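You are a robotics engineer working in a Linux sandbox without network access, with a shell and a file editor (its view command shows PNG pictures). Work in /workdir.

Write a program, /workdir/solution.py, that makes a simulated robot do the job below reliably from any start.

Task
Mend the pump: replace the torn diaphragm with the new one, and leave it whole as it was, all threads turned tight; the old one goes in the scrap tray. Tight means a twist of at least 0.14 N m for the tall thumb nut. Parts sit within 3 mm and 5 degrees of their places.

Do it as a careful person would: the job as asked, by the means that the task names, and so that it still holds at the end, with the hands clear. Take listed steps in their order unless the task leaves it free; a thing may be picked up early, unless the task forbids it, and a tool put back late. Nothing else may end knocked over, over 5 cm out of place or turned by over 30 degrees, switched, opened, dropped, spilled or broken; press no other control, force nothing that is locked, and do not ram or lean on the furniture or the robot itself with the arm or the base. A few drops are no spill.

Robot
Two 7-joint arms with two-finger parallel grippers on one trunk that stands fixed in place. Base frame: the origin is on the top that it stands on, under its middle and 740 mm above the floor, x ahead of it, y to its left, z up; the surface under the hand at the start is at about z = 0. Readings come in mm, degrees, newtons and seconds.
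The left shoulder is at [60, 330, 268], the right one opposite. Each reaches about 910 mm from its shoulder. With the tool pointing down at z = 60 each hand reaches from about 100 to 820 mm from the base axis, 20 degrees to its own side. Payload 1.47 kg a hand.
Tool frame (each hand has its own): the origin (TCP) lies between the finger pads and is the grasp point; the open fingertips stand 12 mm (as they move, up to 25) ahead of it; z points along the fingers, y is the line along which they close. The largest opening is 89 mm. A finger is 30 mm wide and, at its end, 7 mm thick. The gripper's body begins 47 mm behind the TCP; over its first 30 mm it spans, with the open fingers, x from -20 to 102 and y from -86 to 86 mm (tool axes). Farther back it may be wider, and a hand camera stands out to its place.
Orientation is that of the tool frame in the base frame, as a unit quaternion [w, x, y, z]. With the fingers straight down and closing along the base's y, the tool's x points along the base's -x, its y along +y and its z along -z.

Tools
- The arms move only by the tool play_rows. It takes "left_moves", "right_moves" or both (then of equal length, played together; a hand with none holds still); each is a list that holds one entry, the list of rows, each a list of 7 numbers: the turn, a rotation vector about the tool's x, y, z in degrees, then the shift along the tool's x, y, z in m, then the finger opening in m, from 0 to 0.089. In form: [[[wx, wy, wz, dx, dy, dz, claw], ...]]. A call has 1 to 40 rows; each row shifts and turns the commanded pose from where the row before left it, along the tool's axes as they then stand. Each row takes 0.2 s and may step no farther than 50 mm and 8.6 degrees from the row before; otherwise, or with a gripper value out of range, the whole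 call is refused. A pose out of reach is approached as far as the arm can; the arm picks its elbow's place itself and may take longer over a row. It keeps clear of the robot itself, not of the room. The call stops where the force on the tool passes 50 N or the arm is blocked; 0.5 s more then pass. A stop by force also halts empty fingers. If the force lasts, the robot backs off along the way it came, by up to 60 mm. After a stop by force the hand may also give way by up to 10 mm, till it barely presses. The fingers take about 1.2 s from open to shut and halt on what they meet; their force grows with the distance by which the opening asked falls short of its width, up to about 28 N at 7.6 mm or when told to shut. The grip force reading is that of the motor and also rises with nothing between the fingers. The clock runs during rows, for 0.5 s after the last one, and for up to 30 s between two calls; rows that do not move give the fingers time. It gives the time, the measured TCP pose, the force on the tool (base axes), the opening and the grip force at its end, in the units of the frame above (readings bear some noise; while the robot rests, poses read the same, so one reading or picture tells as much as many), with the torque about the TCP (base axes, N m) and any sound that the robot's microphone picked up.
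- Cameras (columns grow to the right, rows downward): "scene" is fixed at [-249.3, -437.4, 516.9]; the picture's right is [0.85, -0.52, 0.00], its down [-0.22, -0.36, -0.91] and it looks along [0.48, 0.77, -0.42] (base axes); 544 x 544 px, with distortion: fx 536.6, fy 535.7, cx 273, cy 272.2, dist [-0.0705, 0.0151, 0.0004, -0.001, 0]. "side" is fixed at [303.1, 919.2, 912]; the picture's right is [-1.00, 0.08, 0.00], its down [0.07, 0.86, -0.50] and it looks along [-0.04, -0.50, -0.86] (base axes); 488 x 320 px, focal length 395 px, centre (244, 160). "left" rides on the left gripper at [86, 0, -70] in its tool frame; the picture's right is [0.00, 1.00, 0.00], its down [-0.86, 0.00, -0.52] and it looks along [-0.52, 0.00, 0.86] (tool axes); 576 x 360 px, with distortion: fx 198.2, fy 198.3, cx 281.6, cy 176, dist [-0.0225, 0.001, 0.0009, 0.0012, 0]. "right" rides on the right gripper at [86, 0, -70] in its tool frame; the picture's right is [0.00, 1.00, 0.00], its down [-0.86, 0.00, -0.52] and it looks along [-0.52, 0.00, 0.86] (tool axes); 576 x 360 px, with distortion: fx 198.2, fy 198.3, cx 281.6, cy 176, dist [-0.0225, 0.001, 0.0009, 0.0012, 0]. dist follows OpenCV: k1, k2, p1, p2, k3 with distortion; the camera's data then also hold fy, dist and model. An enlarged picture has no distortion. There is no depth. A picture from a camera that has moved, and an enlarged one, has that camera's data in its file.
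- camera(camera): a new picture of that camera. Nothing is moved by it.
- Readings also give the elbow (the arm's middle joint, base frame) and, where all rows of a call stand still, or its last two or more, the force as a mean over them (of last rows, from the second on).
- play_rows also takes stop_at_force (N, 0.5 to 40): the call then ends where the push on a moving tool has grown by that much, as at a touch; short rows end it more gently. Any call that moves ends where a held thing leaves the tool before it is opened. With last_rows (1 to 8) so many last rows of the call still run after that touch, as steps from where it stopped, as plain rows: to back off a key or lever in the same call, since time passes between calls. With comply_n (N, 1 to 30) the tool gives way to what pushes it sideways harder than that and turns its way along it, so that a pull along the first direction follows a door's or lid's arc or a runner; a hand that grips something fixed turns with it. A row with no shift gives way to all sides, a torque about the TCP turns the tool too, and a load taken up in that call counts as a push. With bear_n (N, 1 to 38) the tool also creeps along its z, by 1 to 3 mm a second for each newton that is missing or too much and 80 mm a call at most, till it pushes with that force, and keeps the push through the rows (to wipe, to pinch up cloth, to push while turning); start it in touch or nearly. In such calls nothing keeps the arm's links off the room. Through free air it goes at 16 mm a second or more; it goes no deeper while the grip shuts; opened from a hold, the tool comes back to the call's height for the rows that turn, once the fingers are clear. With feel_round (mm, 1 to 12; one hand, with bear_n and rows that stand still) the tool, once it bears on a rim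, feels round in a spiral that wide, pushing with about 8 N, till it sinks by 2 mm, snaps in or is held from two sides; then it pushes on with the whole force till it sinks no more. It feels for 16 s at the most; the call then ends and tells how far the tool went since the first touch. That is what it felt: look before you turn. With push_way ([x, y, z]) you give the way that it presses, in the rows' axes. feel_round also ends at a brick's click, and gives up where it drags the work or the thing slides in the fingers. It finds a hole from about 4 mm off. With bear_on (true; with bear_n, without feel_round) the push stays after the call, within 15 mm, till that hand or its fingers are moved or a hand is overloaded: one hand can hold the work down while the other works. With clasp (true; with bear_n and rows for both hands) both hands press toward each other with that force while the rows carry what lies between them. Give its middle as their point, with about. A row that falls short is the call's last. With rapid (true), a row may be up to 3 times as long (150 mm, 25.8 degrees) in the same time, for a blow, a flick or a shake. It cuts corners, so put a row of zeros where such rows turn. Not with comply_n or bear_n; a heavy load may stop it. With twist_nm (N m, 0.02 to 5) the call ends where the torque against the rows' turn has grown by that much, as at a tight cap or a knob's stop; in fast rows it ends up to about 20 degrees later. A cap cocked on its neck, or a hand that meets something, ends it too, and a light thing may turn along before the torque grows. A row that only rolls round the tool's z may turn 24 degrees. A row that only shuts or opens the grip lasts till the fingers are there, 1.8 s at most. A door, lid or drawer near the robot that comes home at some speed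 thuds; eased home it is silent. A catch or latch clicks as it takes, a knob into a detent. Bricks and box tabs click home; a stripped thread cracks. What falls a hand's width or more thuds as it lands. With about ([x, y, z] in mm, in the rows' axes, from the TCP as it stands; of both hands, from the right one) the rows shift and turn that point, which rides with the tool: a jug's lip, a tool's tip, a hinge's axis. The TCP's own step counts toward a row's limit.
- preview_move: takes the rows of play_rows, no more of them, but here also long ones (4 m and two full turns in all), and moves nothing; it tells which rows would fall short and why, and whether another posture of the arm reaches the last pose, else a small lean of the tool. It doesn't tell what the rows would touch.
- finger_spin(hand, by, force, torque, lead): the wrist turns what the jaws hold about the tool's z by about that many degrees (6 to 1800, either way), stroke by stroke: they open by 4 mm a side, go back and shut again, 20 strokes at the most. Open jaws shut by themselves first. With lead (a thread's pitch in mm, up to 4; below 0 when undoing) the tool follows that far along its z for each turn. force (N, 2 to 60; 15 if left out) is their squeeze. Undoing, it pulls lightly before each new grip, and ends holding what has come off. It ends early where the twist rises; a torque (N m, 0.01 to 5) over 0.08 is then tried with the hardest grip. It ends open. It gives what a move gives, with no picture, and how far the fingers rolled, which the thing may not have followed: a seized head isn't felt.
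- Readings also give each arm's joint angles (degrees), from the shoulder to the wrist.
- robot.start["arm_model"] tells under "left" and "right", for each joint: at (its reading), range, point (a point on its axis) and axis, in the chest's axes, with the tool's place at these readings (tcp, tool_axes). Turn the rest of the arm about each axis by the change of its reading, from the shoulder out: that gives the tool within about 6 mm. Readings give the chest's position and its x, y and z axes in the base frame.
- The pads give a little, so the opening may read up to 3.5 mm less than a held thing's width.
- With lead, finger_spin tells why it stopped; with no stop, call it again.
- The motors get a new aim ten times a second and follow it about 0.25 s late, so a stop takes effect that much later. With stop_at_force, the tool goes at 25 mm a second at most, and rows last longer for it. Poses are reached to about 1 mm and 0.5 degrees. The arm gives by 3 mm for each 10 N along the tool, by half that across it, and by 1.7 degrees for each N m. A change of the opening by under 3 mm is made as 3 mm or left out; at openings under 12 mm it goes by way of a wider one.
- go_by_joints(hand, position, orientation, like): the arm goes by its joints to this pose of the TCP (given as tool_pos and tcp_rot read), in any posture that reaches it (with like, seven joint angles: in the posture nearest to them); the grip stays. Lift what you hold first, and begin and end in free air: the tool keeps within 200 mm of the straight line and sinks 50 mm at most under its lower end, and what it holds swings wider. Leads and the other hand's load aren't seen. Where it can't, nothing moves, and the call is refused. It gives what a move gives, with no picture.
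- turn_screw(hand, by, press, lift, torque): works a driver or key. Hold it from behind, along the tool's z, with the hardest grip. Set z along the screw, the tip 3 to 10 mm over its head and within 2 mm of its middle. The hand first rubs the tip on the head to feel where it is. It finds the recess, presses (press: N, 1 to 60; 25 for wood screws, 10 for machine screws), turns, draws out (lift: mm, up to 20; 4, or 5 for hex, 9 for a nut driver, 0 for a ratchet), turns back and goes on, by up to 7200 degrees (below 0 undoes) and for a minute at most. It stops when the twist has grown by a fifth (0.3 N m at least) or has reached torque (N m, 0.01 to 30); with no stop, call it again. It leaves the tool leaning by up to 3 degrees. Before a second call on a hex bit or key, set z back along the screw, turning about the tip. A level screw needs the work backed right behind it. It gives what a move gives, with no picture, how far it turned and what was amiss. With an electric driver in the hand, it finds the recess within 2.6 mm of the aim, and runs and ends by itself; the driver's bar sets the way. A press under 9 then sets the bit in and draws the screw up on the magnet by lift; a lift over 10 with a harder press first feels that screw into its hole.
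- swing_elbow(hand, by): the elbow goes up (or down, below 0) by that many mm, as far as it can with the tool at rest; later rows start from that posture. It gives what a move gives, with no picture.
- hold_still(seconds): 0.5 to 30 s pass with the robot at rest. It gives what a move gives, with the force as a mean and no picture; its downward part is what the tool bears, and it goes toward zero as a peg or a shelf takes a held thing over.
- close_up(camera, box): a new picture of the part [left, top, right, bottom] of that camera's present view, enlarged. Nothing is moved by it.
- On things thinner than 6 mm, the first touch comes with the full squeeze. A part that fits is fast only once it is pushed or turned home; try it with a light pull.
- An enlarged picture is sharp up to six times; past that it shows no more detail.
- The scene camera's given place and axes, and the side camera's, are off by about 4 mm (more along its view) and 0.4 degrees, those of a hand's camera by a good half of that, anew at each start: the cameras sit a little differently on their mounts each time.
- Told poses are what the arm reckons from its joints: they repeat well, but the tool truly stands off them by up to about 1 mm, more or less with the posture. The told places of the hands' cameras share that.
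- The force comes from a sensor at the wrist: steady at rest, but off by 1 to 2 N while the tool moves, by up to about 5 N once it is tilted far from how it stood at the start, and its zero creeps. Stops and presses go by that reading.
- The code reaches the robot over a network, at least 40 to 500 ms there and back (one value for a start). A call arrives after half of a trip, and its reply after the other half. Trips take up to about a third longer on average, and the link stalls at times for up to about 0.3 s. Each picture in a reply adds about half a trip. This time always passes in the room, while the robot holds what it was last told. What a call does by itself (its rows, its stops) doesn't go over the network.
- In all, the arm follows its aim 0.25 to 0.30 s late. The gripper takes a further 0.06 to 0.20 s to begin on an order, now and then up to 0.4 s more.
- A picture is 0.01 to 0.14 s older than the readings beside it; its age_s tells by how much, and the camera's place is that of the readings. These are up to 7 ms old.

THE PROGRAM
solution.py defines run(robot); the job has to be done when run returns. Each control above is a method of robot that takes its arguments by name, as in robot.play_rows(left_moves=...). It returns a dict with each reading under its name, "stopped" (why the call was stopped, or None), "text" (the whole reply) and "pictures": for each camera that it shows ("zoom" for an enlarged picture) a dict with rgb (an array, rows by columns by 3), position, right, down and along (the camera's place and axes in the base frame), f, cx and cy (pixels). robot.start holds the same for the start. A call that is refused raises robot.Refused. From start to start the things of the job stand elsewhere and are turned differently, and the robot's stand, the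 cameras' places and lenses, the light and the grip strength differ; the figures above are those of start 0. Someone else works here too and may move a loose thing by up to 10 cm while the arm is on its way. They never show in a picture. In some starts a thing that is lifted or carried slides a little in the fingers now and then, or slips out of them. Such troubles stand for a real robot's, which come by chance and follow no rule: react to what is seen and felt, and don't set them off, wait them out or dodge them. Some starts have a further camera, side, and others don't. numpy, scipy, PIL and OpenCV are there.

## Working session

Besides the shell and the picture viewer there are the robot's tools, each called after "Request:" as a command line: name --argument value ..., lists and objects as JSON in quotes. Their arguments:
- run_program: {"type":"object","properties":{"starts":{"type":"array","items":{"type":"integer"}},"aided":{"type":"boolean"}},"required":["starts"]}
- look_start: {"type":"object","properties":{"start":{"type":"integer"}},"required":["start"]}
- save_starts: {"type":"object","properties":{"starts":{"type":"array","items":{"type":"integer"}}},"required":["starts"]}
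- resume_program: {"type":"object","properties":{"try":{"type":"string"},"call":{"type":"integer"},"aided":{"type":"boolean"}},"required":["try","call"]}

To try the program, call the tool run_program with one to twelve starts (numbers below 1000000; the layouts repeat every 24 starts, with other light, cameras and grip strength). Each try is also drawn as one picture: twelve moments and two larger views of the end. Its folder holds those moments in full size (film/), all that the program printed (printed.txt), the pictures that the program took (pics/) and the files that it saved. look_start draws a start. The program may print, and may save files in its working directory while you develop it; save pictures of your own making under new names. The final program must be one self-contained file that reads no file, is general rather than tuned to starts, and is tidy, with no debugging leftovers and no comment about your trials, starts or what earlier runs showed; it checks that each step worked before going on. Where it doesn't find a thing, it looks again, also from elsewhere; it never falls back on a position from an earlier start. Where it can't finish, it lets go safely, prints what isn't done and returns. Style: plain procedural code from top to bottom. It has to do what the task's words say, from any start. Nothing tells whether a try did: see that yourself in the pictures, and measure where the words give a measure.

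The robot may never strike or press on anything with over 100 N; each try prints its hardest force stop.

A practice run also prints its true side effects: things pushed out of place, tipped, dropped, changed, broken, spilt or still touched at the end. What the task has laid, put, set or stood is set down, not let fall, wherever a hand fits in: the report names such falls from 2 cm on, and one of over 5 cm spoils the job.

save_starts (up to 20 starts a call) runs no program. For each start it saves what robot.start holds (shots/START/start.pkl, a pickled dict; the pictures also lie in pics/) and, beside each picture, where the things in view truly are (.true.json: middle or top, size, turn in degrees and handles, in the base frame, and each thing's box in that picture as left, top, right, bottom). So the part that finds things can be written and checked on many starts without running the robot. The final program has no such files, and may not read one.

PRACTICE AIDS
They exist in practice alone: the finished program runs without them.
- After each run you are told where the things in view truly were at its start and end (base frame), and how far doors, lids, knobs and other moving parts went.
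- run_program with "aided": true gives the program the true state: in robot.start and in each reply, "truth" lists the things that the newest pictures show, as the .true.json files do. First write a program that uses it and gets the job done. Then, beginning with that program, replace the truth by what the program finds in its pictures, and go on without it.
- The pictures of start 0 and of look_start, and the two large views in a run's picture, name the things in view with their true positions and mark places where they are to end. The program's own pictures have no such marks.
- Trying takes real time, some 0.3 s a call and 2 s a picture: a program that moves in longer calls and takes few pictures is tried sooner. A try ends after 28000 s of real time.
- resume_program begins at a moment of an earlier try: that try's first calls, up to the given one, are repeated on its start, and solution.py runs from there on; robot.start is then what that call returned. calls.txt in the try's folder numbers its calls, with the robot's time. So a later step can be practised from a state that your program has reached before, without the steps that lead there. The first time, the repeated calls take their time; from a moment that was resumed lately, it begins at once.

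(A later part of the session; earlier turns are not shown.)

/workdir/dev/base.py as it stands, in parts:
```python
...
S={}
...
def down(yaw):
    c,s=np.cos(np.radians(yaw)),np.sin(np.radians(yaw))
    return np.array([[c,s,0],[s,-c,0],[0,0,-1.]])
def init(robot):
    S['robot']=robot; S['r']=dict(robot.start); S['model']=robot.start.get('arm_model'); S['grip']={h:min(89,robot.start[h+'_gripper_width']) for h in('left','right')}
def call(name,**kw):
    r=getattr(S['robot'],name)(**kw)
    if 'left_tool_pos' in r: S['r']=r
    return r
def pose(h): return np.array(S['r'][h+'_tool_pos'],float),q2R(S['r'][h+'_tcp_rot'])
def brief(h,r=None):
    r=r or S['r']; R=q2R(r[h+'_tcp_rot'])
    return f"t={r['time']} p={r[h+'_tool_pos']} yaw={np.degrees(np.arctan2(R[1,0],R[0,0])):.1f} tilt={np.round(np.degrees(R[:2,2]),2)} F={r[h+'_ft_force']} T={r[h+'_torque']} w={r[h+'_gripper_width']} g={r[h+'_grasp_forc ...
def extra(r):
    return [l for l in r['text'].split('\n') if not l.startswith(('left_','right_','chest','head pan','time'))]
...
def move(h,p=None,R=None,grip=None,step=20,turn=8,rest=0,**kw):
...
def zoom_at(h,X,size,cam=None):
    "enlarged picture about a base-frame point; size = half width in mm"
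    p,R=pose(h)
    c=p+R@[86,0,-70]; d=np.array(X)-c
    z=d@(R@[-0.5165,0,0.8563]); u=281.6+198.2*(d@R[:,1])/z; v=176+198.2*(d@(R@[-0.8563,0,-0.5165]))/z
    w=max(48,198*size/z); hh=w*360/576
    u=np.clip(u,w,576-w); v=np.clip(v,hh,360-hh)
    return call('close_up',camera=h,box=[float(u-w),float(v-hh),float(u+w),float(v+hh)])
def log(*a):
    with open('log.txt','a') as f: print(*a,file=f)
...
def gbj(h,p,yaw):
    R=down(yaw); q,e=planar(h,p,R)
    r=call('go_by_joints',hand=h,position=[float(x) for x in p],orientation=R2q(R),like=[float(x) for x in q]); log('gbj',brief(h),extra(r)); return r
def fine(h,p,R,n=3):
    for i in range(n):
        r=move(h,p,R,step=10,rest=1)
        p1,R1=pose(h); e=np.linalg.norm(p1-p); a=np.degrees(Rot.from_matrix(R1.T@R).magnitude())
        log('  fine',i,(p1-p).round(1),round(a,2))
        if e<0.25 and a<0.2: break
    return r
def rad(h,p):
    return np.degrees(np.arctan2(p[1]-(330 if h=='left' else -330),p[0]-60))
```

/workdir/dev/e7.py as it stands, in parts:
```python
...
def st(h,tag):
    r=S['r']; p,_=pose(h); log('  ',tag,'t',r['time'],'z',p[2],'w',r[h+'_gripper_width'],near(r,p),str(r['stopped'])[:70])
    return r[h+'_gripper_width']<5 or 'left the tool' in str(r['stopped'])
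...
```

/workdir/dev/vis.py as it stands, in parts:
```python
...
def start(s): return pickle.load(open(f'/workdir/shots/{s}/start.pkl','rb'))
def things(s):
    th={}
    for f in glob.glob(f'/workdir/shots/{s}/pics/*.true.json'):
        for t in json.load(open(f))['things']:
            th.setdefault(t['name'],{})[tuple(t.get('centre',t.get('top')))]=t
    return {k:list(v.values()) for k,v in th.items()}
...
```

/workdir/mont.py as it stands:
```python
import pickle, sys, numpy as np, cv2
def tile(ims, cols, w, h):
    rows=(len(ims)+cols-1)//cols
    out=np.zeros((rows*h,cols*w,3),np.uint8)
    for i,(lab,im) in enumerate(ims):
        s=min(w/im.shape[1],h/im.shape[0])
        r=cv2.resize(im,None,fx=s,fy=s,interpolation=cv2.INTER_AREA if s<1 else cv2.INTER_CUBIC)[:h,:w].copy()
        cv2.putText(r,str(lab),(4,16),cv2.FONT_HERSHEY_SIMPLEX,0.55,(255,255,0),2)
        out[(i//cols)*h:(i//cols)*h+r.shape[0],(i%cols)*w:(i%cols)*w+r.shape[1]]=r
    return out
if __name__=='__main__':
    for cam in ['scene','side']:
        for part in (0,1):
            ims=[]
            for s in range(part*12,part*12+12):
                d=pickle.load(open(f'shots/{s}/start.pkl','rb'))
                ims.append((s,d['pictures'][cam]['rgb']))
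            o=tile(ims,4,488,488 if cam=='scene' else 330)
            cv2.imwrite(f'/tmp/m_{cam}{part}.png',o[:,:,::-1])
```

```bash
cd /workdir; for s in 4 76 124 36 108 132; do echo "== $s"; grep -v "^gbj\|fine\|^turn\|^ pull\|^     \[" runs/011_start$s/log.txt | grep -B4 -A1 "^LOST" | cut -c1-260 | sed 's/"left joints allow.*//'; grep -c "^carry" runs/011_start$s/log.txt; done
```

```text
== 4
   grip t 139.2 z 40.4 w 21.3 ([1.0, 1.0, -27.0], 1) None
   up t 141.8 z 239.5 w 21.3 ([2.0, 1.0, -28.0], 1) None
   away t 143.8 z 239.9 w 21.3 ([0.0, 2.0, -27.0], 0) None
   over spot t 146.2 z 240.3 w 0.0 ([-212.0, -98.0, -86.0], 0) stopped (left hand): the held thing left the tool; the commanded pose 
LOST ['heard: thud, thud', 'stopped (left hand): the held thing left the tool; the commanded pose is now the measured one']
[{'name': 'tall thumb nut', 'centre': [652.0, 475.0, 10.0], 'size': [22.0, 22.0, 26.0], 'yaw': -91.0, 'tilt': 76, 'foot_top_z': [-8.0, 28.0]}]
--
   put t 304.2 z 27.1 w 21.3 ([0.0, -0.0, -14.0], 0) stopped in row 9 (left hand): the force on the tool changed by as much
carry 7 grip z 40
   grip t 308.6 z 39.7 w 21.7 ([0.0, -0.0, -27.0], 0) None
   up t 311.4 z 240.0 w 0.0 ([1.0, 0.0, -227.0], 1) stopped in row 7 (left hand): the held thing left the tool; the comman
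LOST [
[{'name': 'tall thumb nut', 'centre': [652.0, 475.0, 10.0], 'size': [22.0, 22.0, 26.0], 'yaw': -91.0, 'tilt': 76, 'foot_top_z': [-8.0, 28.0]}, {'name': 'tall thumb nut', 'centre': [495.0, 475.0, 13.0], 'size': [22.0, 22.0, 26.0], 'yaw': -125.0, 'tilt': 0, 'foo
7
== 76
   up t 171.7 z 240.2 w 21.1 ([-0.0, 0.0, -27.0], 0) None
   away t 173.8 z 240.0 w 21.1 ([-0.0, -1.0, -27.0], 0) None
   over spot t 176.0 z 239.7 w 21.1 ([-1.0, -0.0, -27.0], 0) None
   down t 178.0 z 107.7 w 0.0 ([-2.0, -18.0, -98.0], 76) stopped in row 6 (left hand): the held thing left the tool; the comman
LOST [
[{'name': 'tall thumb nut', 'centre': [508.0, 412.0, 10.0], 'size': [22.0, 22.0, 26.0], 'yaw': -162.0, 'tilt': 76, 'foot_top_z': [-7.0, 27.0]}]
lift t=274.2 p=[298.2, 333.1, 209.9] yaw=100.7 tilt=[ 0.02 -0.16] F=[0.0, -0.4, 0.1] T=[0.06, 0.01, -0.01] w=0.0 g=22.7 stopped in row 5 (left hand): the held thing left the tool; 
   up t 276.1 z 239.7 w 0.0 ([-0.0, 0.0, -80.0], 0) None
LOST [
[{'name': 'tall thumb nut', 'centre': [508.0, 412.0, 10.0], 'size': [22.0, 22.0, 26.0], 'yaw': -162.0, 'tilt': 76, 'foot_top_z': [-7.0, 27.0]}]
5
== 124
   put t 345.1 z 26.6 w 20.7 ([5.0, 2.0, -14.0], 1) stopped in row 9 (left hand): the force on the tool changed by as much
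carry 15 grip z 40
   grip t 350.0 z 39.7 w 21.1 ([6.0, 2.0, -27.0], 1) None
   up t 352.7 z 203.9 w 0.0 ([20.0, 4.0, -194.0], 76) stopped in row 6 (left hand): the held thing left the tool; the comman
LOST [
[{'name': 'tall thumb nut', 'centre': [529.0, 434.0, 10.0], 'size': [22.0, 22.0, 26.0], 'yaw': -94.0, 'tilt': 76, 'foot_top_z': [-8.0, 28.0]}]
16
== 36
   put t 177.9 z 27.1 w 20.9 ([1.0, 0.0, -14.0], 0) stopped in row 9 (left hand): the force on the tool changed by as much
carry 7 grip z 40
   grip t 181.8 z 39.7 w 21.2 ([1.0, 1.0, -27.0], 1) None
   up t 183.9 z 240.3 w 0.0 ([-43.0, -6.0, -224.0], 168) stopped in row 7 (left hand): the held thing left the tool; the comman
LOST [
[{'name': 'tall thumb nut', 'centre': [460.0, 423.0, 13.0], 'size': [22.0, 22.0, 26.0], 'yaw': -41.0, 'tilt': 180, 'foot_top_z': [0.0, 26.0]}]
lift t=272.8 p=[308.1, 330.0, 209.9] yaw=100.1 tilt=[-0.03  0.32] F=[0.5, 0.2, 0.3] T=[-0.03, 0.06, 0.0] w=22.0 g=27.9 None
   up t 274.6 z 239.6 w 0.0 ([0.0, -0.0, -80.0], 0) stopped in row 3 (left hand): the held thing left the tool; the comman
LOST [
[{'name': 'tall thumb nut', 'centre': [460.0, 423.0, 13.0], 'size': [22.0, 22.0, 26.0], 'yaw': -41.0, 'tilt': 180, 'foot_top_z': [0.0, 26.0]}]
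7
== 108
lift t=95.6 p=[368.1, 304.1, 209.7] yaw=95.2 tilt=[-0.09  0.24] F=[0.0, 0.0, -0.5] T=[0.0, -0.01, 0.0] w=21.6 g=28.3 None
   up t 97.5 z 240.2 w 21.6 ([0.0, -1.0, -31.0], 0) None
   over spot t 99.1 z 258.9 w 0.0 ([-95.0, 8.0, -105.0], 0) stopped (left hand): the held thing left the tool; the commanded pose 
LOST ['heard: thud', 'stopped (left hand): the held thing left the tool; the commanded pose is now the measured one']
[{'name': 'tall thumb nut', 'centre': [378.0, 426.0, 10.0], 'size': [22.0, 22.0, 26.0], 'yaw': -169.0, 'tilt': 76, 'foot_top_z': [-6.0, 26.0]}]
--
   put t 207.7 z 43.5 w 21.6 ([-1.0, 0.0, -30.0], 0) stopped in row 5 (left hand): the force on the tool changed by as much
carry 1 grip z 40
   grip t 211.8 z 40.4 w 21.6 ([0.0, 0.0, -27.0], 0) None
   up t 213.9 z 160.4 w 0.0 ([2.0, -16.0, -147.0], 100) stopped in row 5 (left hand): the held thing left the tool; the comman
LOST [
[{'name': 'tall thumb nut', 'centre': [378.0, 426.0, 10.0], 'size': [22.0, 22.0, 26.0], 'yaw': -169.0, 'tilt': 76, 'foot_top_z': [-6.0, 26.0]}, {'name': 'tall thumb nut', 'centre': [495.0, 464.0, 10.0], 'size': [22.0, 22.0, 26.0], 'yaw': -150.0, 'tilt': 76, 'f
1
== 132
   put t 257.7 z 26.7 w 20.9 ([-3.0, -1.0, -14.0], 1) stopped in row 9 (left hand): the force on the tool changed by as much
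carry 13 grip z 40
   grip t 261.4 z 40.6 w 21.1 ([-3.0, -0.0, -28.0], 0) None
   up t 263.4 z 224.8 w 0.0 ([-19.0, 50.0, -212.0], 180) stopped in row 7 (left hand): the held thing left the tool; the comman
LOST [
[{'name': 'tall thumb nut', 'centre': [491.0, 479.0, 13.0], 'size': [22.0, 22.0, 26.0], 'yaw': 162.0, 'tilt': 180, 'foot_top_z': [0.0, 26.0]}]
16
```

```bash
cd /workdir && for s in 4 76 124 36 108 132 28 52; do echo "== $s"; grep  "^carry\|^   [a-z]\|LOST" runs/011_start$s/log.txt | python3 -c "
import sys,re
o=''
for l in sys.stdin:
    if l.startswith('carry'): o+=' | '+l.split()[-1]+': '
    elif l.startswith('LOST'): o+=' LOST '
    else:
        m=re.search(r'\(\[(.*), (.*), (.*)\], (\d+)\)',l)
        if m: o+=f'{int(float(m[3]))}'+(f'/t{m[4]}' if int(m[4])>1 else '')+' '
print(o[:700])
"; done
```

```text
== 4
-31 -31 -30 -31  | 40: -26 -26 -26 -27 -27 -26  | 27: -14 -14 -13 -14 -14 -14  | 40: -27 -28 -27 -86  LOST -32 -31 -32 -32  | 27: -14 -14 -13 -13 -13 -14  | 40: -28/t2 -27/t2 -27/t2 -27/t2 -28/t2 -27  | 27: -14 -14 -14 -14 -14 -14  | 40: -27 -227  LOST 
== 76
-31 -31 -31 -31  | 40: -27 -27 -27 -28 -27 -27  | 27: -14 -14/t2 -14/t2 -14 -15/t2 -14  | 40: -27 -27 -27 -27 -26 -27  | 27: -14 -14 -14 -17 -17 -17  | 40: -27 -27 -27 -27 -98/t76  LOST -80  LOST 
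== 124
-31 -32 -31 -32  | 40: -27 -27 -27/t2 -27 -27 -27  | 27: -14 -14 -14 -15 -14 -14  | 40: -27 -26 -26 -26 -26 -26  | 27: -14 -13 -13 -13 -13 -13  | 40: -27 -27 -27 -27 -28 -28  | 27: -14 -14 -14 -14 -14 -14  | 40: -27 -27 -26 -27 -26 -27  | 27: -14 -13 -13 -14 -14 -14  | 40: -26 -26 -27 -27 -26 -26  | 27: -14 -14/t2 -14 -14 -14 -14  | 40: -28 -28 -28 -28 -27 -27  | 27: -14 -14 -14 -14 -25 -25  | 40: -27 -27 -28 -27 -28 -27  | 27: -14 -13 -14 -14 -14 -14  | 40: -27 -194/t76  LOST -30 -30 -30 -30  | 27: -14 -14 -14 
== 36
-31 -31 -32 -31  | 40: -27 -27 -27 -27 -27 -27  | 27: -14 -13 -13 -14 -13 -14  | 40: -27 -28 -27 -27 -27 -28  | 27: -14 -13 -14 -14 -14 -14  | 40: -27 -26 -26 -27 -27 -27  | 27: -14 -14 -14 -14 -14 -14  | 40: -27 -224/t168  LOST -80  LOST 
== 108
-31 -105  LOST -30/t3 -30/t3 -31/t3 -30  | 40: -27 -147/t100  LOST 
== 132
-32 -32 -31 -31  | 40: -27 -27 -27 -30 -30 -30  | 27: -14 -14 -14 -14 -14 -14  | 40: -27 -27 -27 -27 -27 -27  | 27: -14 -24 -24 -24 -23 -24  | 40: -27 -27/t2 -26/t2 -27/t2 -27/t2 -26  | 27: -14 -14 -15 -14 -14/t2 -14  | 40: -27 -27/t2 -26/t2 -27/t2 -27/t2 -26  | 27: -15 -14 -14 -16 -15 -15  | 40: -27 -27 -28 -27 -27 -27  | 27: -13 -23 -25 -25 -25 -24  | 40: -27 -27 -27 -26 -26 -27  | 27: -14 -14 -14 -14 -14 -14  | 40: -28 -212/t180  LOST -31 -31 -27/t5 -23/t13  | 27: -14/t180 -14/t180 -14/t180 -14/t180 -14/t180 -14/t180  | 40: -27/t180 -27/t180 -27/t180 -27/t180 -27/t180 -27/t180  | 27: -14/t180 -14/t179 -14/t180 
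== 28
-31 -31 -30 -31  | 40: -27 -26 -27 -27 -26 -27  | 27: -14 -14 -14 -15 -14 -15  | 40: -27 -27 -28 -27 -27 -27  | 27: -14 -14 -15 -14 -14 -14  | 40: -27 -26 -27 -27 -27 -26  | 27: -15 -14 -15 -15 -15 -14  | 40: -27 -26 -26 -27 -27 -27  | 27: -14 -14 -14 -14 -14 -14  | 40: -27/t2 -27/t2 -27/t2 -27/t2 -26/t2 -27  | 27: -15 -15 -15 -15 -14 -15  | 40: -27 -27 -27 -27 -27 -27  | 27: -14 -14 -14 -14 -13 -14  | 40: -27 -27 -27 -27 -27 -27  | 27: -14/t2 -14/t2 -13/t2 -14 -14 -14  | 40: -27 -27 -27 -27 -26 -27  | 27: -14 -14 -14 
== 52
-30 -30 -30 -30  | 40: -27 -26 -27 -27 -27 -27  | 27: -14 -15 -14 -14 -14 -14  | 40: -27 -27 -27 -26 -27 -28  | 27: -14/t2 -14 -14/t2 -16 -17 -17  | 40: -26 -26 -27 -27 -27 -26  | 27: -14 -15 -14 -14 -25 -25  | 40: -27 -27 -27 -27 -26 -27  | 27: -14 -14 -13 -13 -14 -14  | 40: -28 -27 -28 -28 -28 -27  | 27: -14 -14 -14 -14 -14 -14  | 40: -27 -26 -27 -26 -26 -26  | 27: -14 -14 -14/t2 -14 -14/t2 -14  | 40: -28 -28 -28 -28 -28 -28  | 27: -14 -14 -14 -17 -17 -17  | 40: -27 -28 -27 -28 -27 -27  | 27: -14 -13 -14 
```

```bash
cd /workdir && for s in 4 76 124 36 108 132 28 52 100 12 60 84; do grep  "^carry\|^   [a-z]\|LOST" runs/011_start$s/log.txt | python3 -c "
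import sys,re
o=[];prev=None;n=0
for l in sys.stdin:
    if l.startswith('carry'): prev=None; n+=1; g=l.split()[-1]
    elif l.startswith('LOST'): o.append('LOST'); prev=None
    else:
        m=re.search(r'\(\[(.*), (.*), (.*)\], (\d+)\)',l)
        if m:
            z=float(m[3])
            if prev is not None and abs(z-prev)>=2 and z>-60: o.append(int(prev-z))
            prev=z
print($s,n,o)
"; done; python3 - <<'EOF'
import cv2,glob,numpy as np,json
from mont import tile
fs=[]
for s in (4,76,124,36,108,132):
    for f in sorted(glob.glob(f'/workdir/runs/011_start{s}/pics/*zoom*.png')): fs.append(f)
print(len(fs))
cv2.imwrite('/tmp/a.png',tile([cv2.imread(f) for f in fs[:12]],4,400,250))
EOF
```

```text
4 7 ['LOST', 'LOST']
76 5 [3, 'LOST', 'LOST']
124 16 [11, 'LOST']
36 7 ['LOST', 'LOST']
108 1 ['LOST', 'LOST']
132 16 [3, 10, 2, 10, 2, 'LOST', -4, -4]
28 16 []
52 16 [2, 11, 3]
100 16 []
12 16 [12, 3, 11]
60 16 [2, 12]
84 16 []
12Traceback (most recent call last):
  File "<stdin>", line 7, in <module>
  File "/workdir/mont.py", line 5, in tile
    for i,(lab,im) in enumerate(ims):
          ^^^^^^^^
ValueError: too many values to unpack (expected 2)
```

View /tmp/a.png

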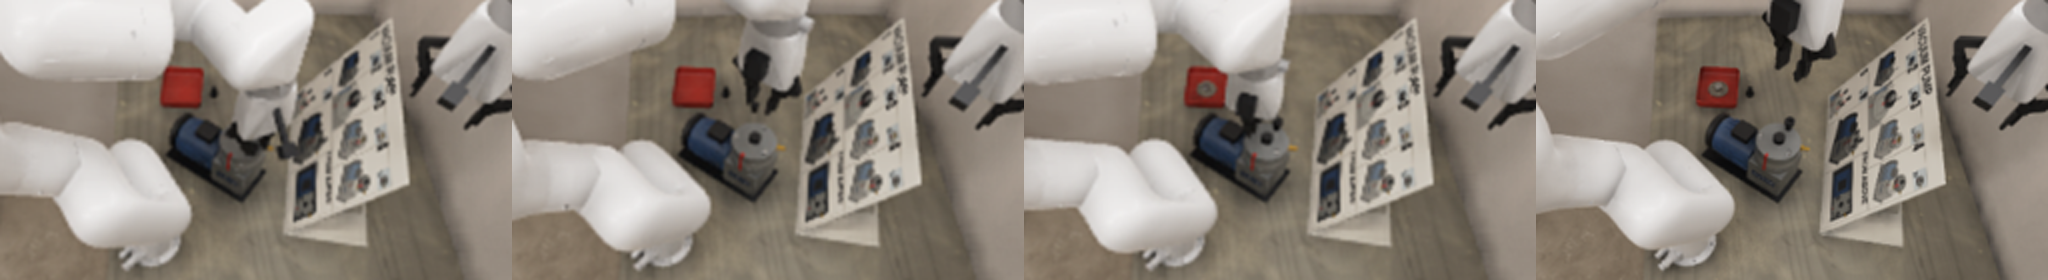

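```bash
cd /workdir && cat mont.py show.py; python3 - <<'EOF'
import cv2,glob,numpy as np,json
from mont import tile
fs=[]
for s in (4,76,124,36,108,132):
    for f in sorted(glob.glob(f'/workdir/runs/011_start{s}/pics/*zoom*.png')): fs.append(f)
cv2.imwrite('/tmp/a.png',tile([(f.split('/')[3][4:],cv2.imread(f)) for f in fs[:12]],4,400,250))
EOF
```

```text
import pickle, sys, numpy as np, cv2
def tile(ims, cols, w, h):
    rows=(len(ims)+cols-1)//cols
    out=np.zeros((rows*h,cols*w,3),np.uint8)
    for i,(lab,im) in enumerate(ims):
        s=min(w/im.shape[1],h/im.shape[0])
        r=cv2.resize(im,None,fx=s,fy=s,interpolation=cv2.INTER_AREA if s<1 else cv2.INTER_CUBIC)[:h,:w].copy()
        cv2.putText(r,str(lab),(4,16),cv2.FONT_HERSHEY_SIMPLEX,0.55,(255,255,0),2)
        out[(i//cols)*h:(i//cols)*h+r.shape[0],(i%cols)*w:(i%cols)*w+r.shape[1]]=r
    return out
if __name__=='__main__':
    for cam in ['scene','side']:
        for part in (0,1):
            ims=[]
            for s in range(part*12,part*12+12):
                d=pickle.load(open(f'shots/{s}/start.pkl','rb'))
                ims.append((s,d['pictures'][cam]['rgb']))
            o=tile(ims,4,488,488 if cam=='scene' else 330)
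            cv2.imwrite(f'/tmp/m_{cam}{part}.png',o[:,:,::-1])
import glob,cv2,sys,os
from mont import tile
d=sys.argv[1]; sel=sys.argv[2] if len(sys.argv)>2 else 'all'; cols=int(sys.argv[3]) if len(sys.argv)>3 else 3
d=glob.glob(f'runs/{d}*')[0]
fs=sorted(f for f in glob.glob(d+'/pics/*.png') if not os.path.basename(f).startswith('000'))
if sel!='all':
    want=set()
    for p in sel.split(','):
        a=p.split('-'); want|=set(range(int(a[0]),int(a[-1])+1))
    fs=[f for f in fs if int(os.path.basename(f).split('_')[0]) in want]
w=int(sys.argv[4]) if len(sys.argv)>4 else 576
cv2.imwrite('/tmp/a.png',tile([(os.path.basename(f)[:-4],cv2.imread(f)) for f in fs],cols,w,w*360//576)); print(len(fs))
```

View /tmp/a.png

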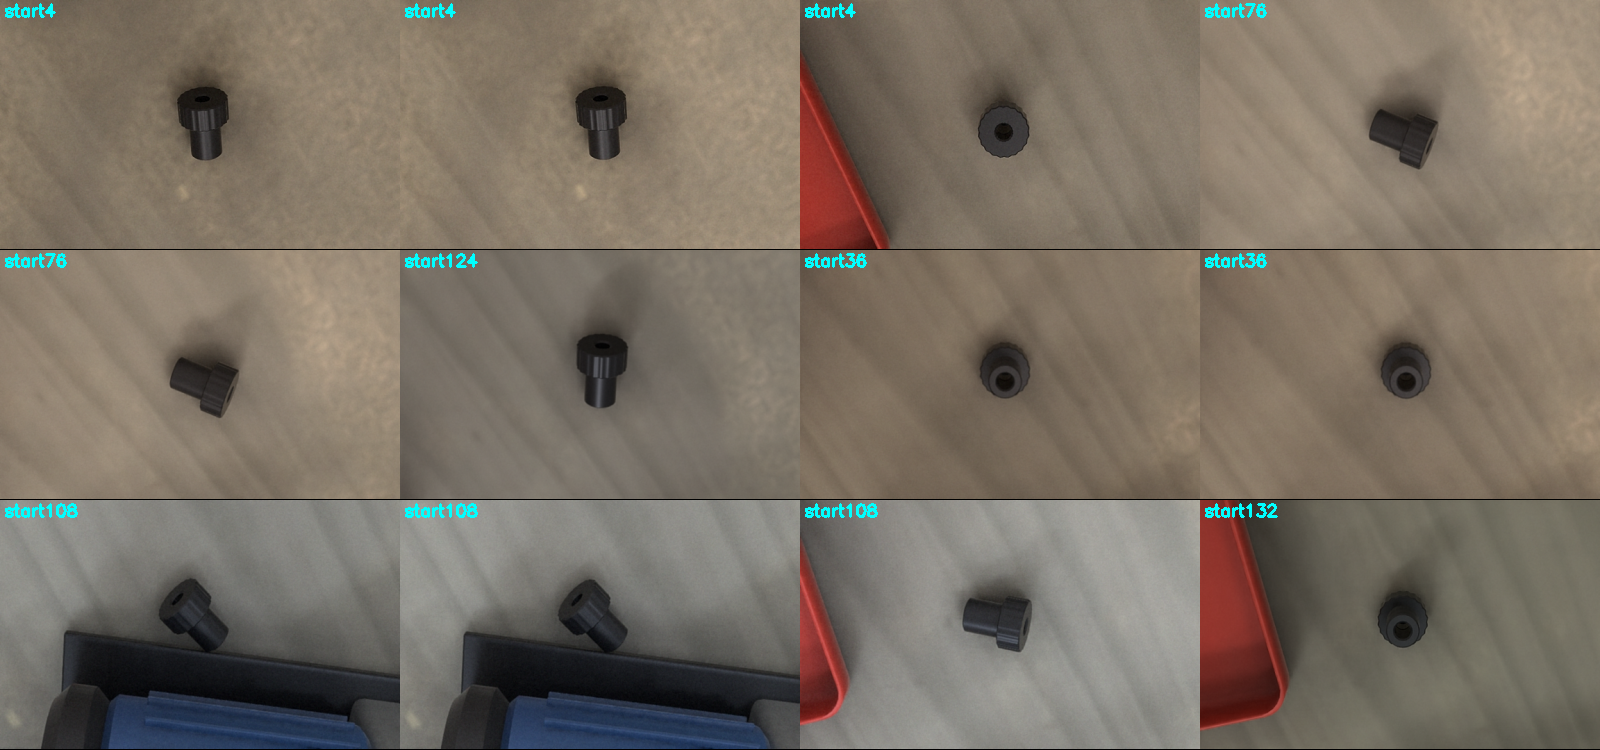

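```bash
cd /workdir && cat > lay.py <<'EOF'
import sys; sys.path.insert(0,'dev')
from vis import *
from mont import tile
def rect(c,yaw,sx,sy):
    a=np.radians(yaw); R=np.array([[np.cos(a),-np.sin(a)],[np.sin(a),np.cos(a)]])
    return np.array([[1,1],[1,-1],[-1,-1],[-1,1]])*[sx/2,sy/2]@R.T+c[:2]
ims=[]
for s in range(24):
    th=things(s); st=start(s); im=np.full((330,400,3),255,np.uint8)
    P=lambda X:np.round(np.stack([200-np.array(X)[...,1]/4,190-np.array(X)[...,0]/4],-1)).astype(np.int32)
    info={}
    for n,col in(('vacuum pump',(200,80,0)),('scrap tray',(0,0,220)),('spares board',(0,180,220)),('pump leaflet',(120,120,120)),('new diaphragm',(0,0,0)),('valve plate',(0,150,0))):
        if n in th:
            t=th[n][0]; c=np.array(t['centre'],float); info[n]=(c,t['yaw'],t['size'])
            cv2.polylines(im,[P(rect(c,t['yaw'],*t['size'][:2]))],True,col,2)
    for b in((60,330),(60,-330)): cv2.circle(im,tuple(P(b).tolist()),16,(0,0,0),1)
    cv2.circle(im,tuple(P((0,0)).tolist()),10,(0,0,0),-1)
    for h in('left','right'): cv2.drawMarker(im,tuple(P(st[h+'_tool_pos'][:2]).tolist()),(200,0,200),0,10,2)
    cv2.rectangle(im,(0,0),(399,329),(0,0,0),1)
    ims.append((s,im))
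    if 'pump leaflet' in info:
        c,y,_=info['pump leaflet']; pc,py,_=info['vacuum pump']; ax=pc[:2]+60*np.array([np.cos(np.radians(py)),np.sin(np.radians(py))])
        a=np.radians(y); d=ax-c[:2]
        print(s,'axis in leaflet frame',np.round([d@[np.cos(a),np.sin(a)],d@[-np.sin(a),np.cos(a)]]),'leaf yaw',y,'pump yaw',py,'tray yaw',info.get('scrap tray',(0,0))[1], 'hands',st['left_tool_pos'],st['right_tool_pos'])
cv2.imwrite('/tmp/a.png',tile(ims,5,400,330))
EOF
python3 lay.py
```

```text
0 axis in leaflet frame [  40. -320.] leaf yaw -138.0 pump yaw 169.0 tray yaw -113.0 hands [378.1, 449.2, 371.5] [317.9, 38.5, 389.9]
1 axis in leaflet frame [ 355. -156.] leaf yaw -105.0 pump yaw -52.0 tray yaw -115.0 hands [412.0, 491.9, 324.6] [391.8, 3.6, 408.6]
3 axis in leaflet frame [ 115. -312.] leaf yaw -139.0 pump yaw -177.0 tray yaw 0 hands [338.1, 440.8, 418.6] [316.3, 50.1, 375.8]
4 axis in leaflet frame [  74. -222.] leaf yaw -147.0 pump yaw -84.0 tray yaw -141.0 hands [378.9, 533.5, 418.0] [461.9, 30.1, 342.3]
6 axis in leaflet frame [ 203. -199.] leaf yaw -143.0 pump yaw -107.0 tray yaw -169.0 hands [427.1, 442.1, 408.9] [391.3, 16.7, 397.0]
8 axis in leaflet frame [ 216. -310.] leaf yaw -120.0 pump yaw -128.0 tray yaw -152.0 hands [352.9, 534.5, 325.9] [391.3, 27.6, 386.6]
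9 axis in leaflet frame [   6. -247.] leaf yaw -135.0 pump yaw -146.0 tray yaw -153.0 hands [318.1, 389.1, 389.0] [319.4, 26.1, 398.4]
10 axis in leaflet frame [ 278. -259.] leaf yaw -94.0 pump yaw -111.0 tray yaw 0 hands [339.6, 460.8, 377.1] [315.9, 54.9, 393.4]
11 axis in leaflet frame [  90. -235.] leaf yaw -126.0 pump yaw -140.0 tray yaw 0 hands [335.8, 427.4, 420.9] [462.5, 25.4, 326.5]
12 axis in leaflet frame [-116. -221.] leaf yaw -138.0 pump yaw -81.0 tray yaw -149.0 hands [363.7, 427.1, 330.4] [385.3, 72.1, 354.8]
13 axis in leaflet frame [ -99. -283.] leaf yaw -120.0 pump yaw -72.0 tray yaw 0 hands [320.5, 333.6, 375.0] [389.3, 43.9, 329.9]
14 axis in leaflet frame [ 377. -180.] leaf yaw -102.0 pump yaw -78.0 tray yaw 0 hands [380.7, 410.2, 362.8] [317.8, 41.5, 423.1]
17 axis in leaflet frame [  51. -284.] leaf yaw -117.0 pump yaw -113.0 tray yaw -130.0 hands [370.7, 523.6, 361.4] [391.5, 24.9, 409.7]
18 axis in leaflet frame [ -18. -281.] leaf yaw -135.0 pump yaw -135.0 tray yaw -158.0 hands [314.1, 429.1, 387.7] [387.4, 58.1, 341.1]
19 axis in leaflet frame [ 108. -279.] leaf yaw -139.0 pump yaw -126.0 tray yaw -155.0 hands [316.0, 482.0, 373.9] [385.8, 69.6, 362.0]
20 axis in leaflet frame [-134. -297.] leaf yaw -133.0 pump yaw -171.0 tray yaw 0 hands [305.0, 388.1, 427.0] [462.0, 29.9, 344.0]
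22 axis in leaflet frame [  69. -293.] leaf yaw -128.0 pump yaw -137.0 tray yaw -114.0 hands [396.6, 459.7, 369.8] [387.2, 58.7, 330.2]
23 axis in leaflet frame [  48. -357.] leaf yaw -147.0 pump yaw 173.0 tray yaw 0 hands [68.3, 730.6, 330.4] [391.5, -0.4, 407.0]
```

View /tmp/a.png

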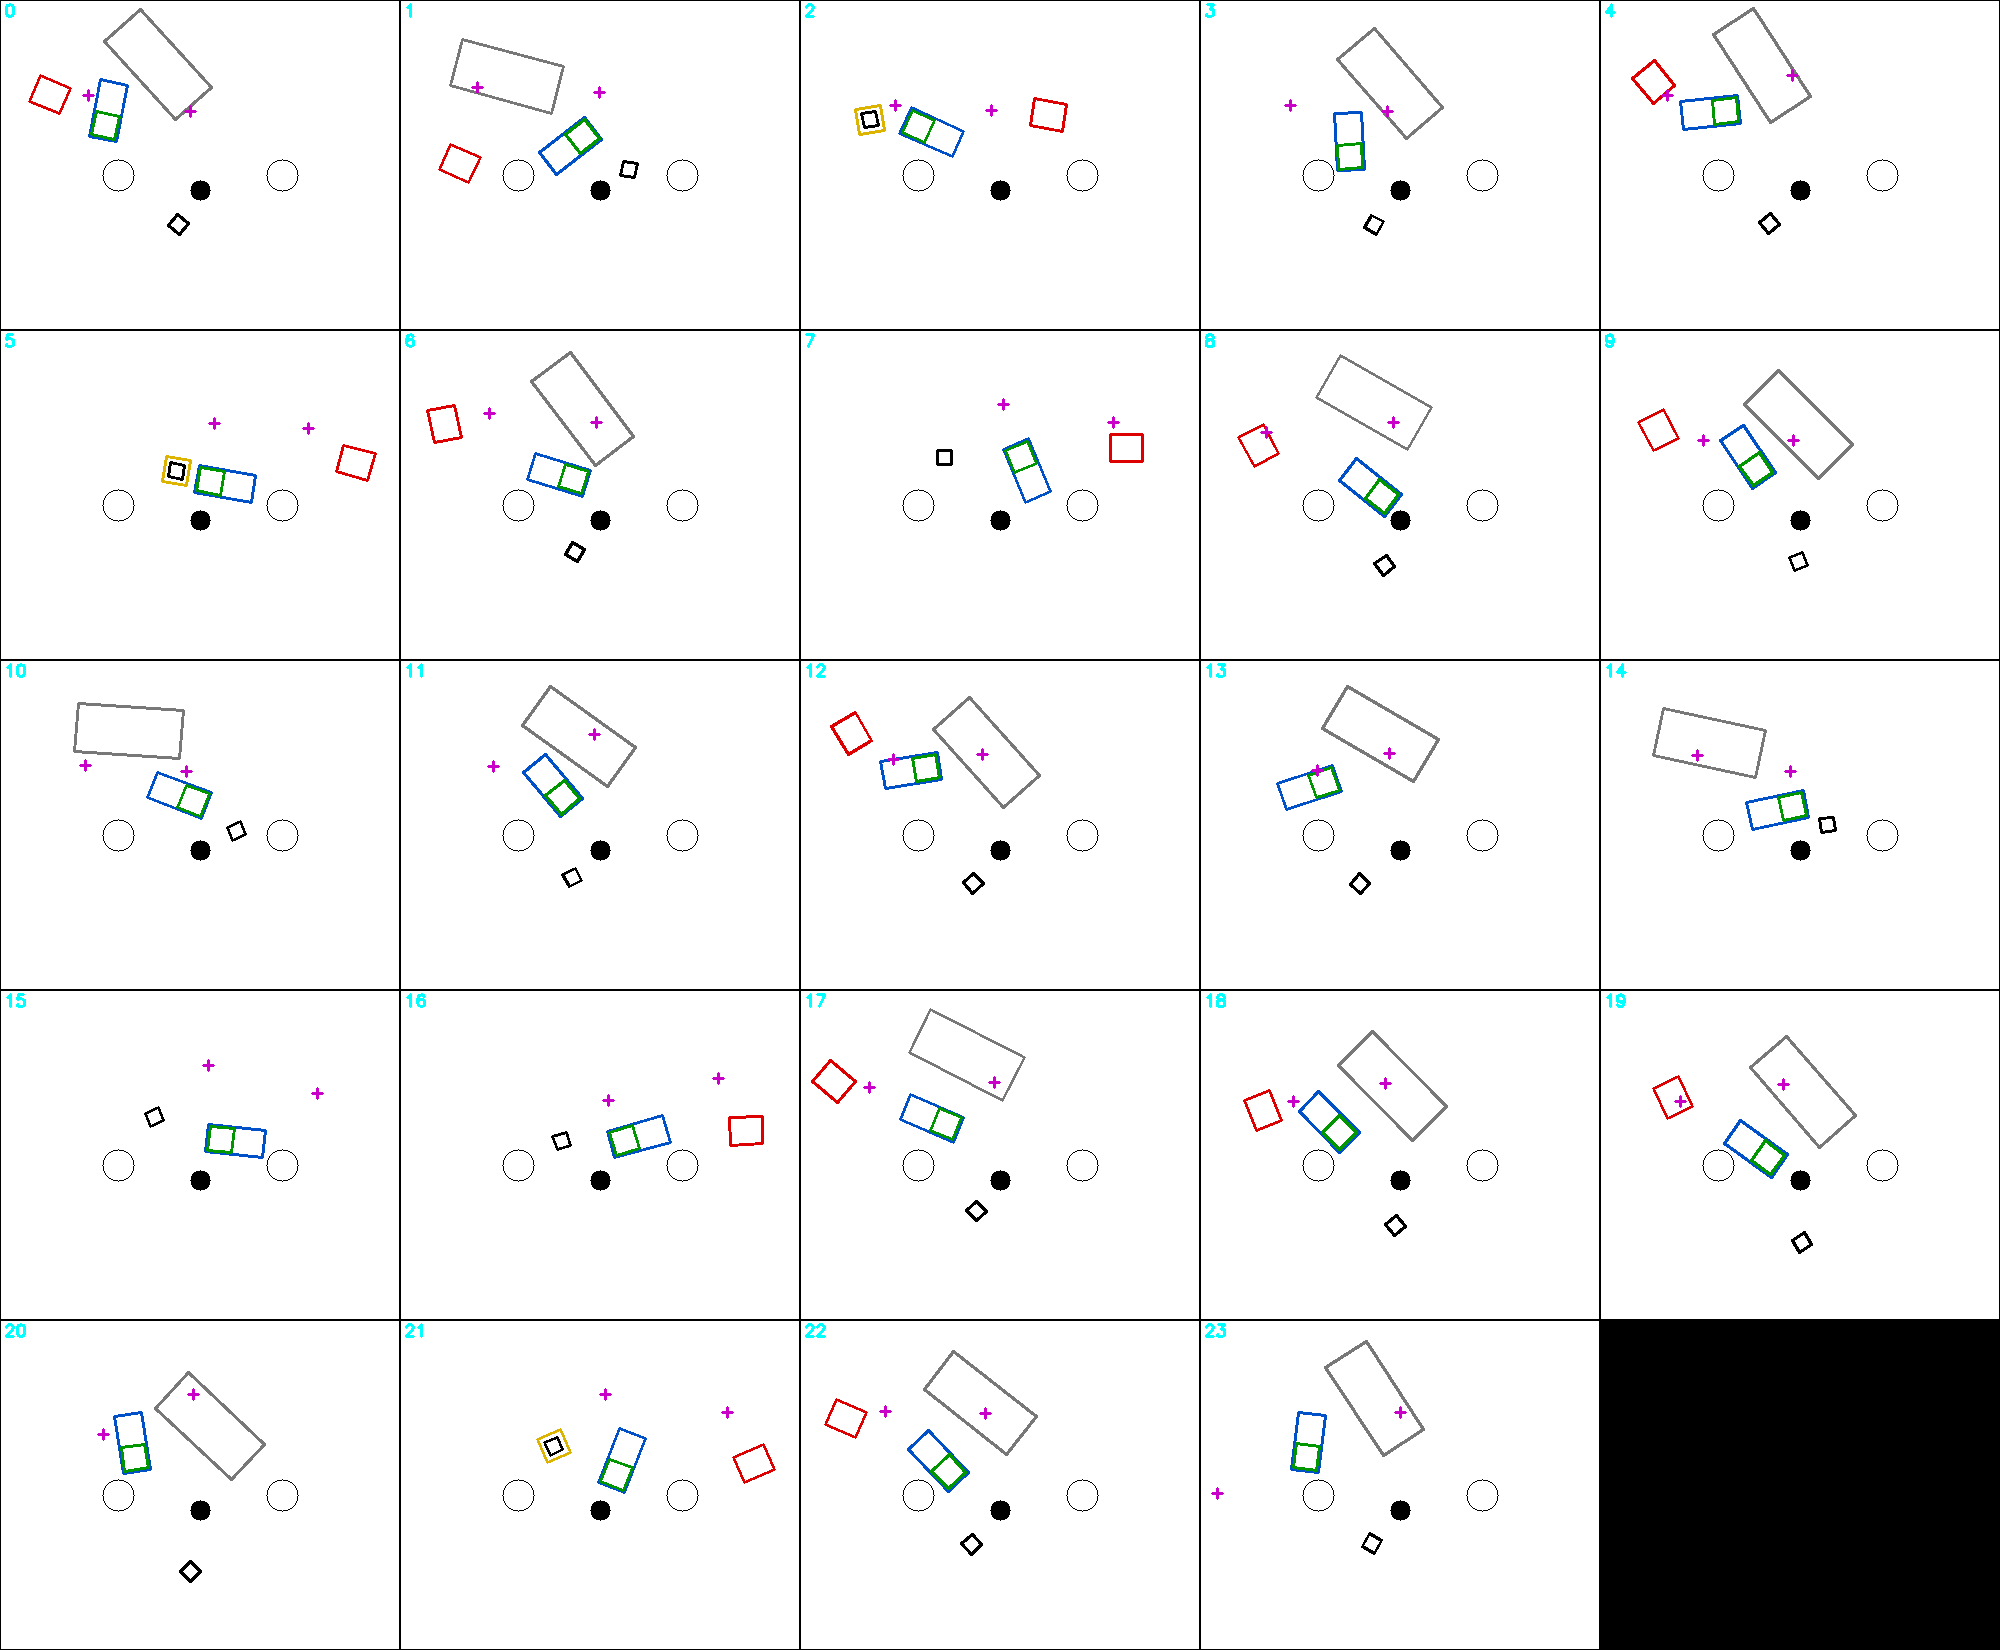

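```bash
cd /workdir && cat > dev/e8.py <<'EOF'
def tt(key,near=None):
    L=[t for t in S['r'].get('truth',[]) if key in t['name']]
    return [(t.get('centre'),t['yaw'],t.get('tilt')) for t in L]
def b(h): return brief(h).split(' q=')[0]+' '+str(S['r']['stopped'])[:200]
def look(h):
    r=call('camera',camera=h); S['r']['truth']=r['truth']
def held(h): return S['r'][h+'_gripper_width']>5
def take(h,P,yaw,z,op,up=60):
    gbj(h,[P[0],P[1],max(240,z+60)],yaw); R=down(yaw); move(h,grip=89,rest=1); zoom_at(h,[P[0],P[1],z-25],90); move(h,grip=op)
    move(h,[P[0],P[1],z+30],R,step=30); fine(h,np.array([P[0],P[1],z]),R,2)
    move(h,grip=0); log('take',b(h)); zoom_at(h,[P[0],P[1],z-30],70); move(h,[P[0],P[1],z+up],R,step=12); log('lifted',b(h))
def put(h,P,yaw,zt,op,zc=215):
    p,R=pose(h)
    move(h,[p[0],p[1],zc],R,step=20); R=down(yaw)
    move(h,[P[0],P[1],zc],R,step=30)
    move(h,[P[0],P[1],zt+15],R,step=30)
    r=move(h,[P[0],P[1],zt-8],R,step=3,stop_at_force=4); log('put',b(h))
    r=move(h,grip=op,rest=1)
    move(h,[P[0],P[1],240],R,step=40)
def undo(h,N,C):
    a=rad(h,N)
    gbj(h,[N[0],N[1],230],a-120); R=down(a-120)
    move(h,grip=34)
    fine(h,np.array([N[0],N[1],180.]),R)
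    for k in range(10):
        rows=[[0,0,0,0,0,0,0.0]]+[[0,0,-24,0,0,-0.0001*(i%3>0),0.0] for i in range(10)]+[[0,0,0,0,0,0,0.031]]+[[0,0,24,0,0,0,0.031]]*10*(k<9)
        r=call('play_rows',left_moves=[rows]); log('turn',k,b(h))
    S['grip'][h]=31
    out=np.degrees(np.arctan2(*(N-C)[1::-1]))
    y=min((out,out+180),key=lambda y:abs((y-a+180)%360-180))
    move(h,[N[0],N[1],215],pose(h)[1]); gbj(h,[N[0],N[1],215],y)
    r=move(h,[N[0],N[1],180],down(y)); r=move(h,[N[0],N[1],169],down(y),step=3,stop_at_force=4); log('deep',b(h))
    move(h,grip=0); zoom_at(h,N,40); move(h,[N[0],N[1],172],down(y),step=1.5,rest=2); log('pull',b(h))
    move(h,[N[0],N[1],200],down(y),step=8); log('lift',b(h))
    return y
def feel(h,C,yaw,zc,offs,key,force):
    for dx,dy,da in offs:
        if not held(h): log('not held'); return
        R=down(yaw+da); P=np.array([C[0]+dx,C[1]+dy,zc+5]); move(h,P,R,step=10); fine(h,P,R,1)
        r=move(h,P-[0,0,9],R,step=2,stop_at_force=3); log('touch',dx,dy,da,b(h))
        t=time.time()
        r=call('play_rows',left_moves=[[[0]*7]*2],bear_n=force,feel_round=4); log(' feel',b(h),extra(r)[:-1],tt(key),round(time.time()-t))
        if (dx,dy,da)==offs[-1]: break
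        p,R=pose(h); move(h,[p[0],p[1],zc+5],R,step=10); log(' out',b(h))
def photo(h,key):
    look(h); L=tt(key); log('LANDED',key,L)
    if not L: return None
    X=np.array(L[0][0],float)
    try:
        for da in(-50,50):
            gbj(h,[X[0],X[1],max(240,X[2]+140)],rad(h,X)+da); zoom_at(h,X,110)
    except S['robot'].Refused: log('refused')
    return L[0]
def drops(h,C,key,zg,zt,op,dyaw,rng):
    for k in range(4):
        if held(h):
            a=rng.uniform(0,360) if k==3 else rng.uniform(-20,20); d=rng.choice([8,20,40,70]) if k==3 else 135
            if k<3: a=-120
            P=C[:2]+d*np.array([np.cos(np.radians(a)),np.sin(np.radians(a))]); p,R=pose(h); z=zg+(62 if 'torn' in key else 54 if 'plate' in key else 38)
            move(h,[p[0],p[1],z],R,step=30); move(h,[P[0],P[1],z],R,step=30)
            r=call('play_rows',left_moves=[[[0,0,0,0.01*(k==1),0.01*(k==2),0,0.045]]*2+[[0]*6+[0.045]]*4]); S['grip'][h]=45; log('drop',key,k,round(a),d,P.round(),extra(r)[:-1])
        p,R=pose(h); move(h,[p[0],p[1],300],R,step=30,grip=89)
        t=photo(h,key)
        if t is None or t[2]>5 or k==3: return
        X=np.array(t[0],float)
        if 'head' in key: X[:2]-=7.5*np.array([np.cos(np.radians(t[1])),np.sin(np.radians(t[1]))])
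        y=min((t[1]+dyaw,t[1]+dyaw+180),key=lambda y:abs((y-rad(h,X)+180)%360-180))
        take(h,X,y,zt,op)
def run(robot):
    init(robot); h='left'
    seed=int(abs(robot.start['pictures']['scene']['f'])*1000); rng=np.random.default_rng(seed); mode=['feel','feel','plate','plate','head','torn'][rng.integers(6)]
    print(mode); log(mode)
    C=np.array([318.3,300,119]); py=-84
    nuts=[np.array(n) for n in [(357,304.1,154),(297.8,333.3,154),(306.3,262.8,154)]]
    gbj(h,[C[0],C[1],300],0); look(h)
    spots=[(490,420),(495,475),(545,455)]; ys=[]
    for N,P in zip(nuts,spots):
        ys.append(undo(h,N,C)); put(h,P,10,26,34)
    take(h,C,py+90,167.5,40,45)
    if mode=='head': return drops(h,C,'pump head',167.5,47,40,90,rng)
    put(h,(120,90),-57,47,40)
    take(h,C,py,146.5,25)
    if mode=='plate': return drops(h,C,'plate',146.5,41.5,25,0,rng)
    if mode=='torn':
        put(h,(10,150),-83,41.5,25); take(h,C,py+90,131,28); look(h)
        return drops(h,C,'torn',131,31,28,0,rng)
    look(h)
    feel(h,C,py,196.5,[(2,0,0),(0,-3,0),(1,1,1.5),(-1,0,-3),(-1.5,1.5,0)],'plate',8)
    move(h,grip=25); move(h,[318,300,240],down(py))
    take(h,(120,90),-57,47,40,170); move(h,[318,300,215],down(py+90),step=30); look(h)
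    feel(h,C,py+90,201.5,[(2,0,0),(1,1,1.5),(-1.5,-2,0)],'head',8)
    move(h,grip=40); move(h,[318,300,240],down(py+90))
    for N,P,y in zip(nuts[:2],spots,ys):
        take(h,P,10,26.5,34,180); move(h,[N[0],N[1],206],down(y),step=30); look(h)
        feel(h,N,y,182,[(1.5,0,0),(0,-2.5,0),(-2,2,0),(0,1,0)],'nut',5)
        move(h,grip=32); move(h,[N[0],N[1],240],down(y)); look(h); log(tt('nut'))
EOF
cat dev/base.py dev/e8.py > solution.py; python3 -c "
import json;print(json.load(open('runs/011_start4/pics/'+sorted(__import__('os').listdir('runs/011_start4/pics'))[-2])))"
```

```text
{'position': [575.9, 501.5, 371.2], 'right': [0.3133, -0.9497, 0.0026], 'down': [-0.8129, -0.2668, 0.5178], 'along': [-0.4909, -0.1643, -0.8555], 'f': 1169.8, 'cx': 295.7, 'cy': 552.1, 'age_s': 0.022}
```

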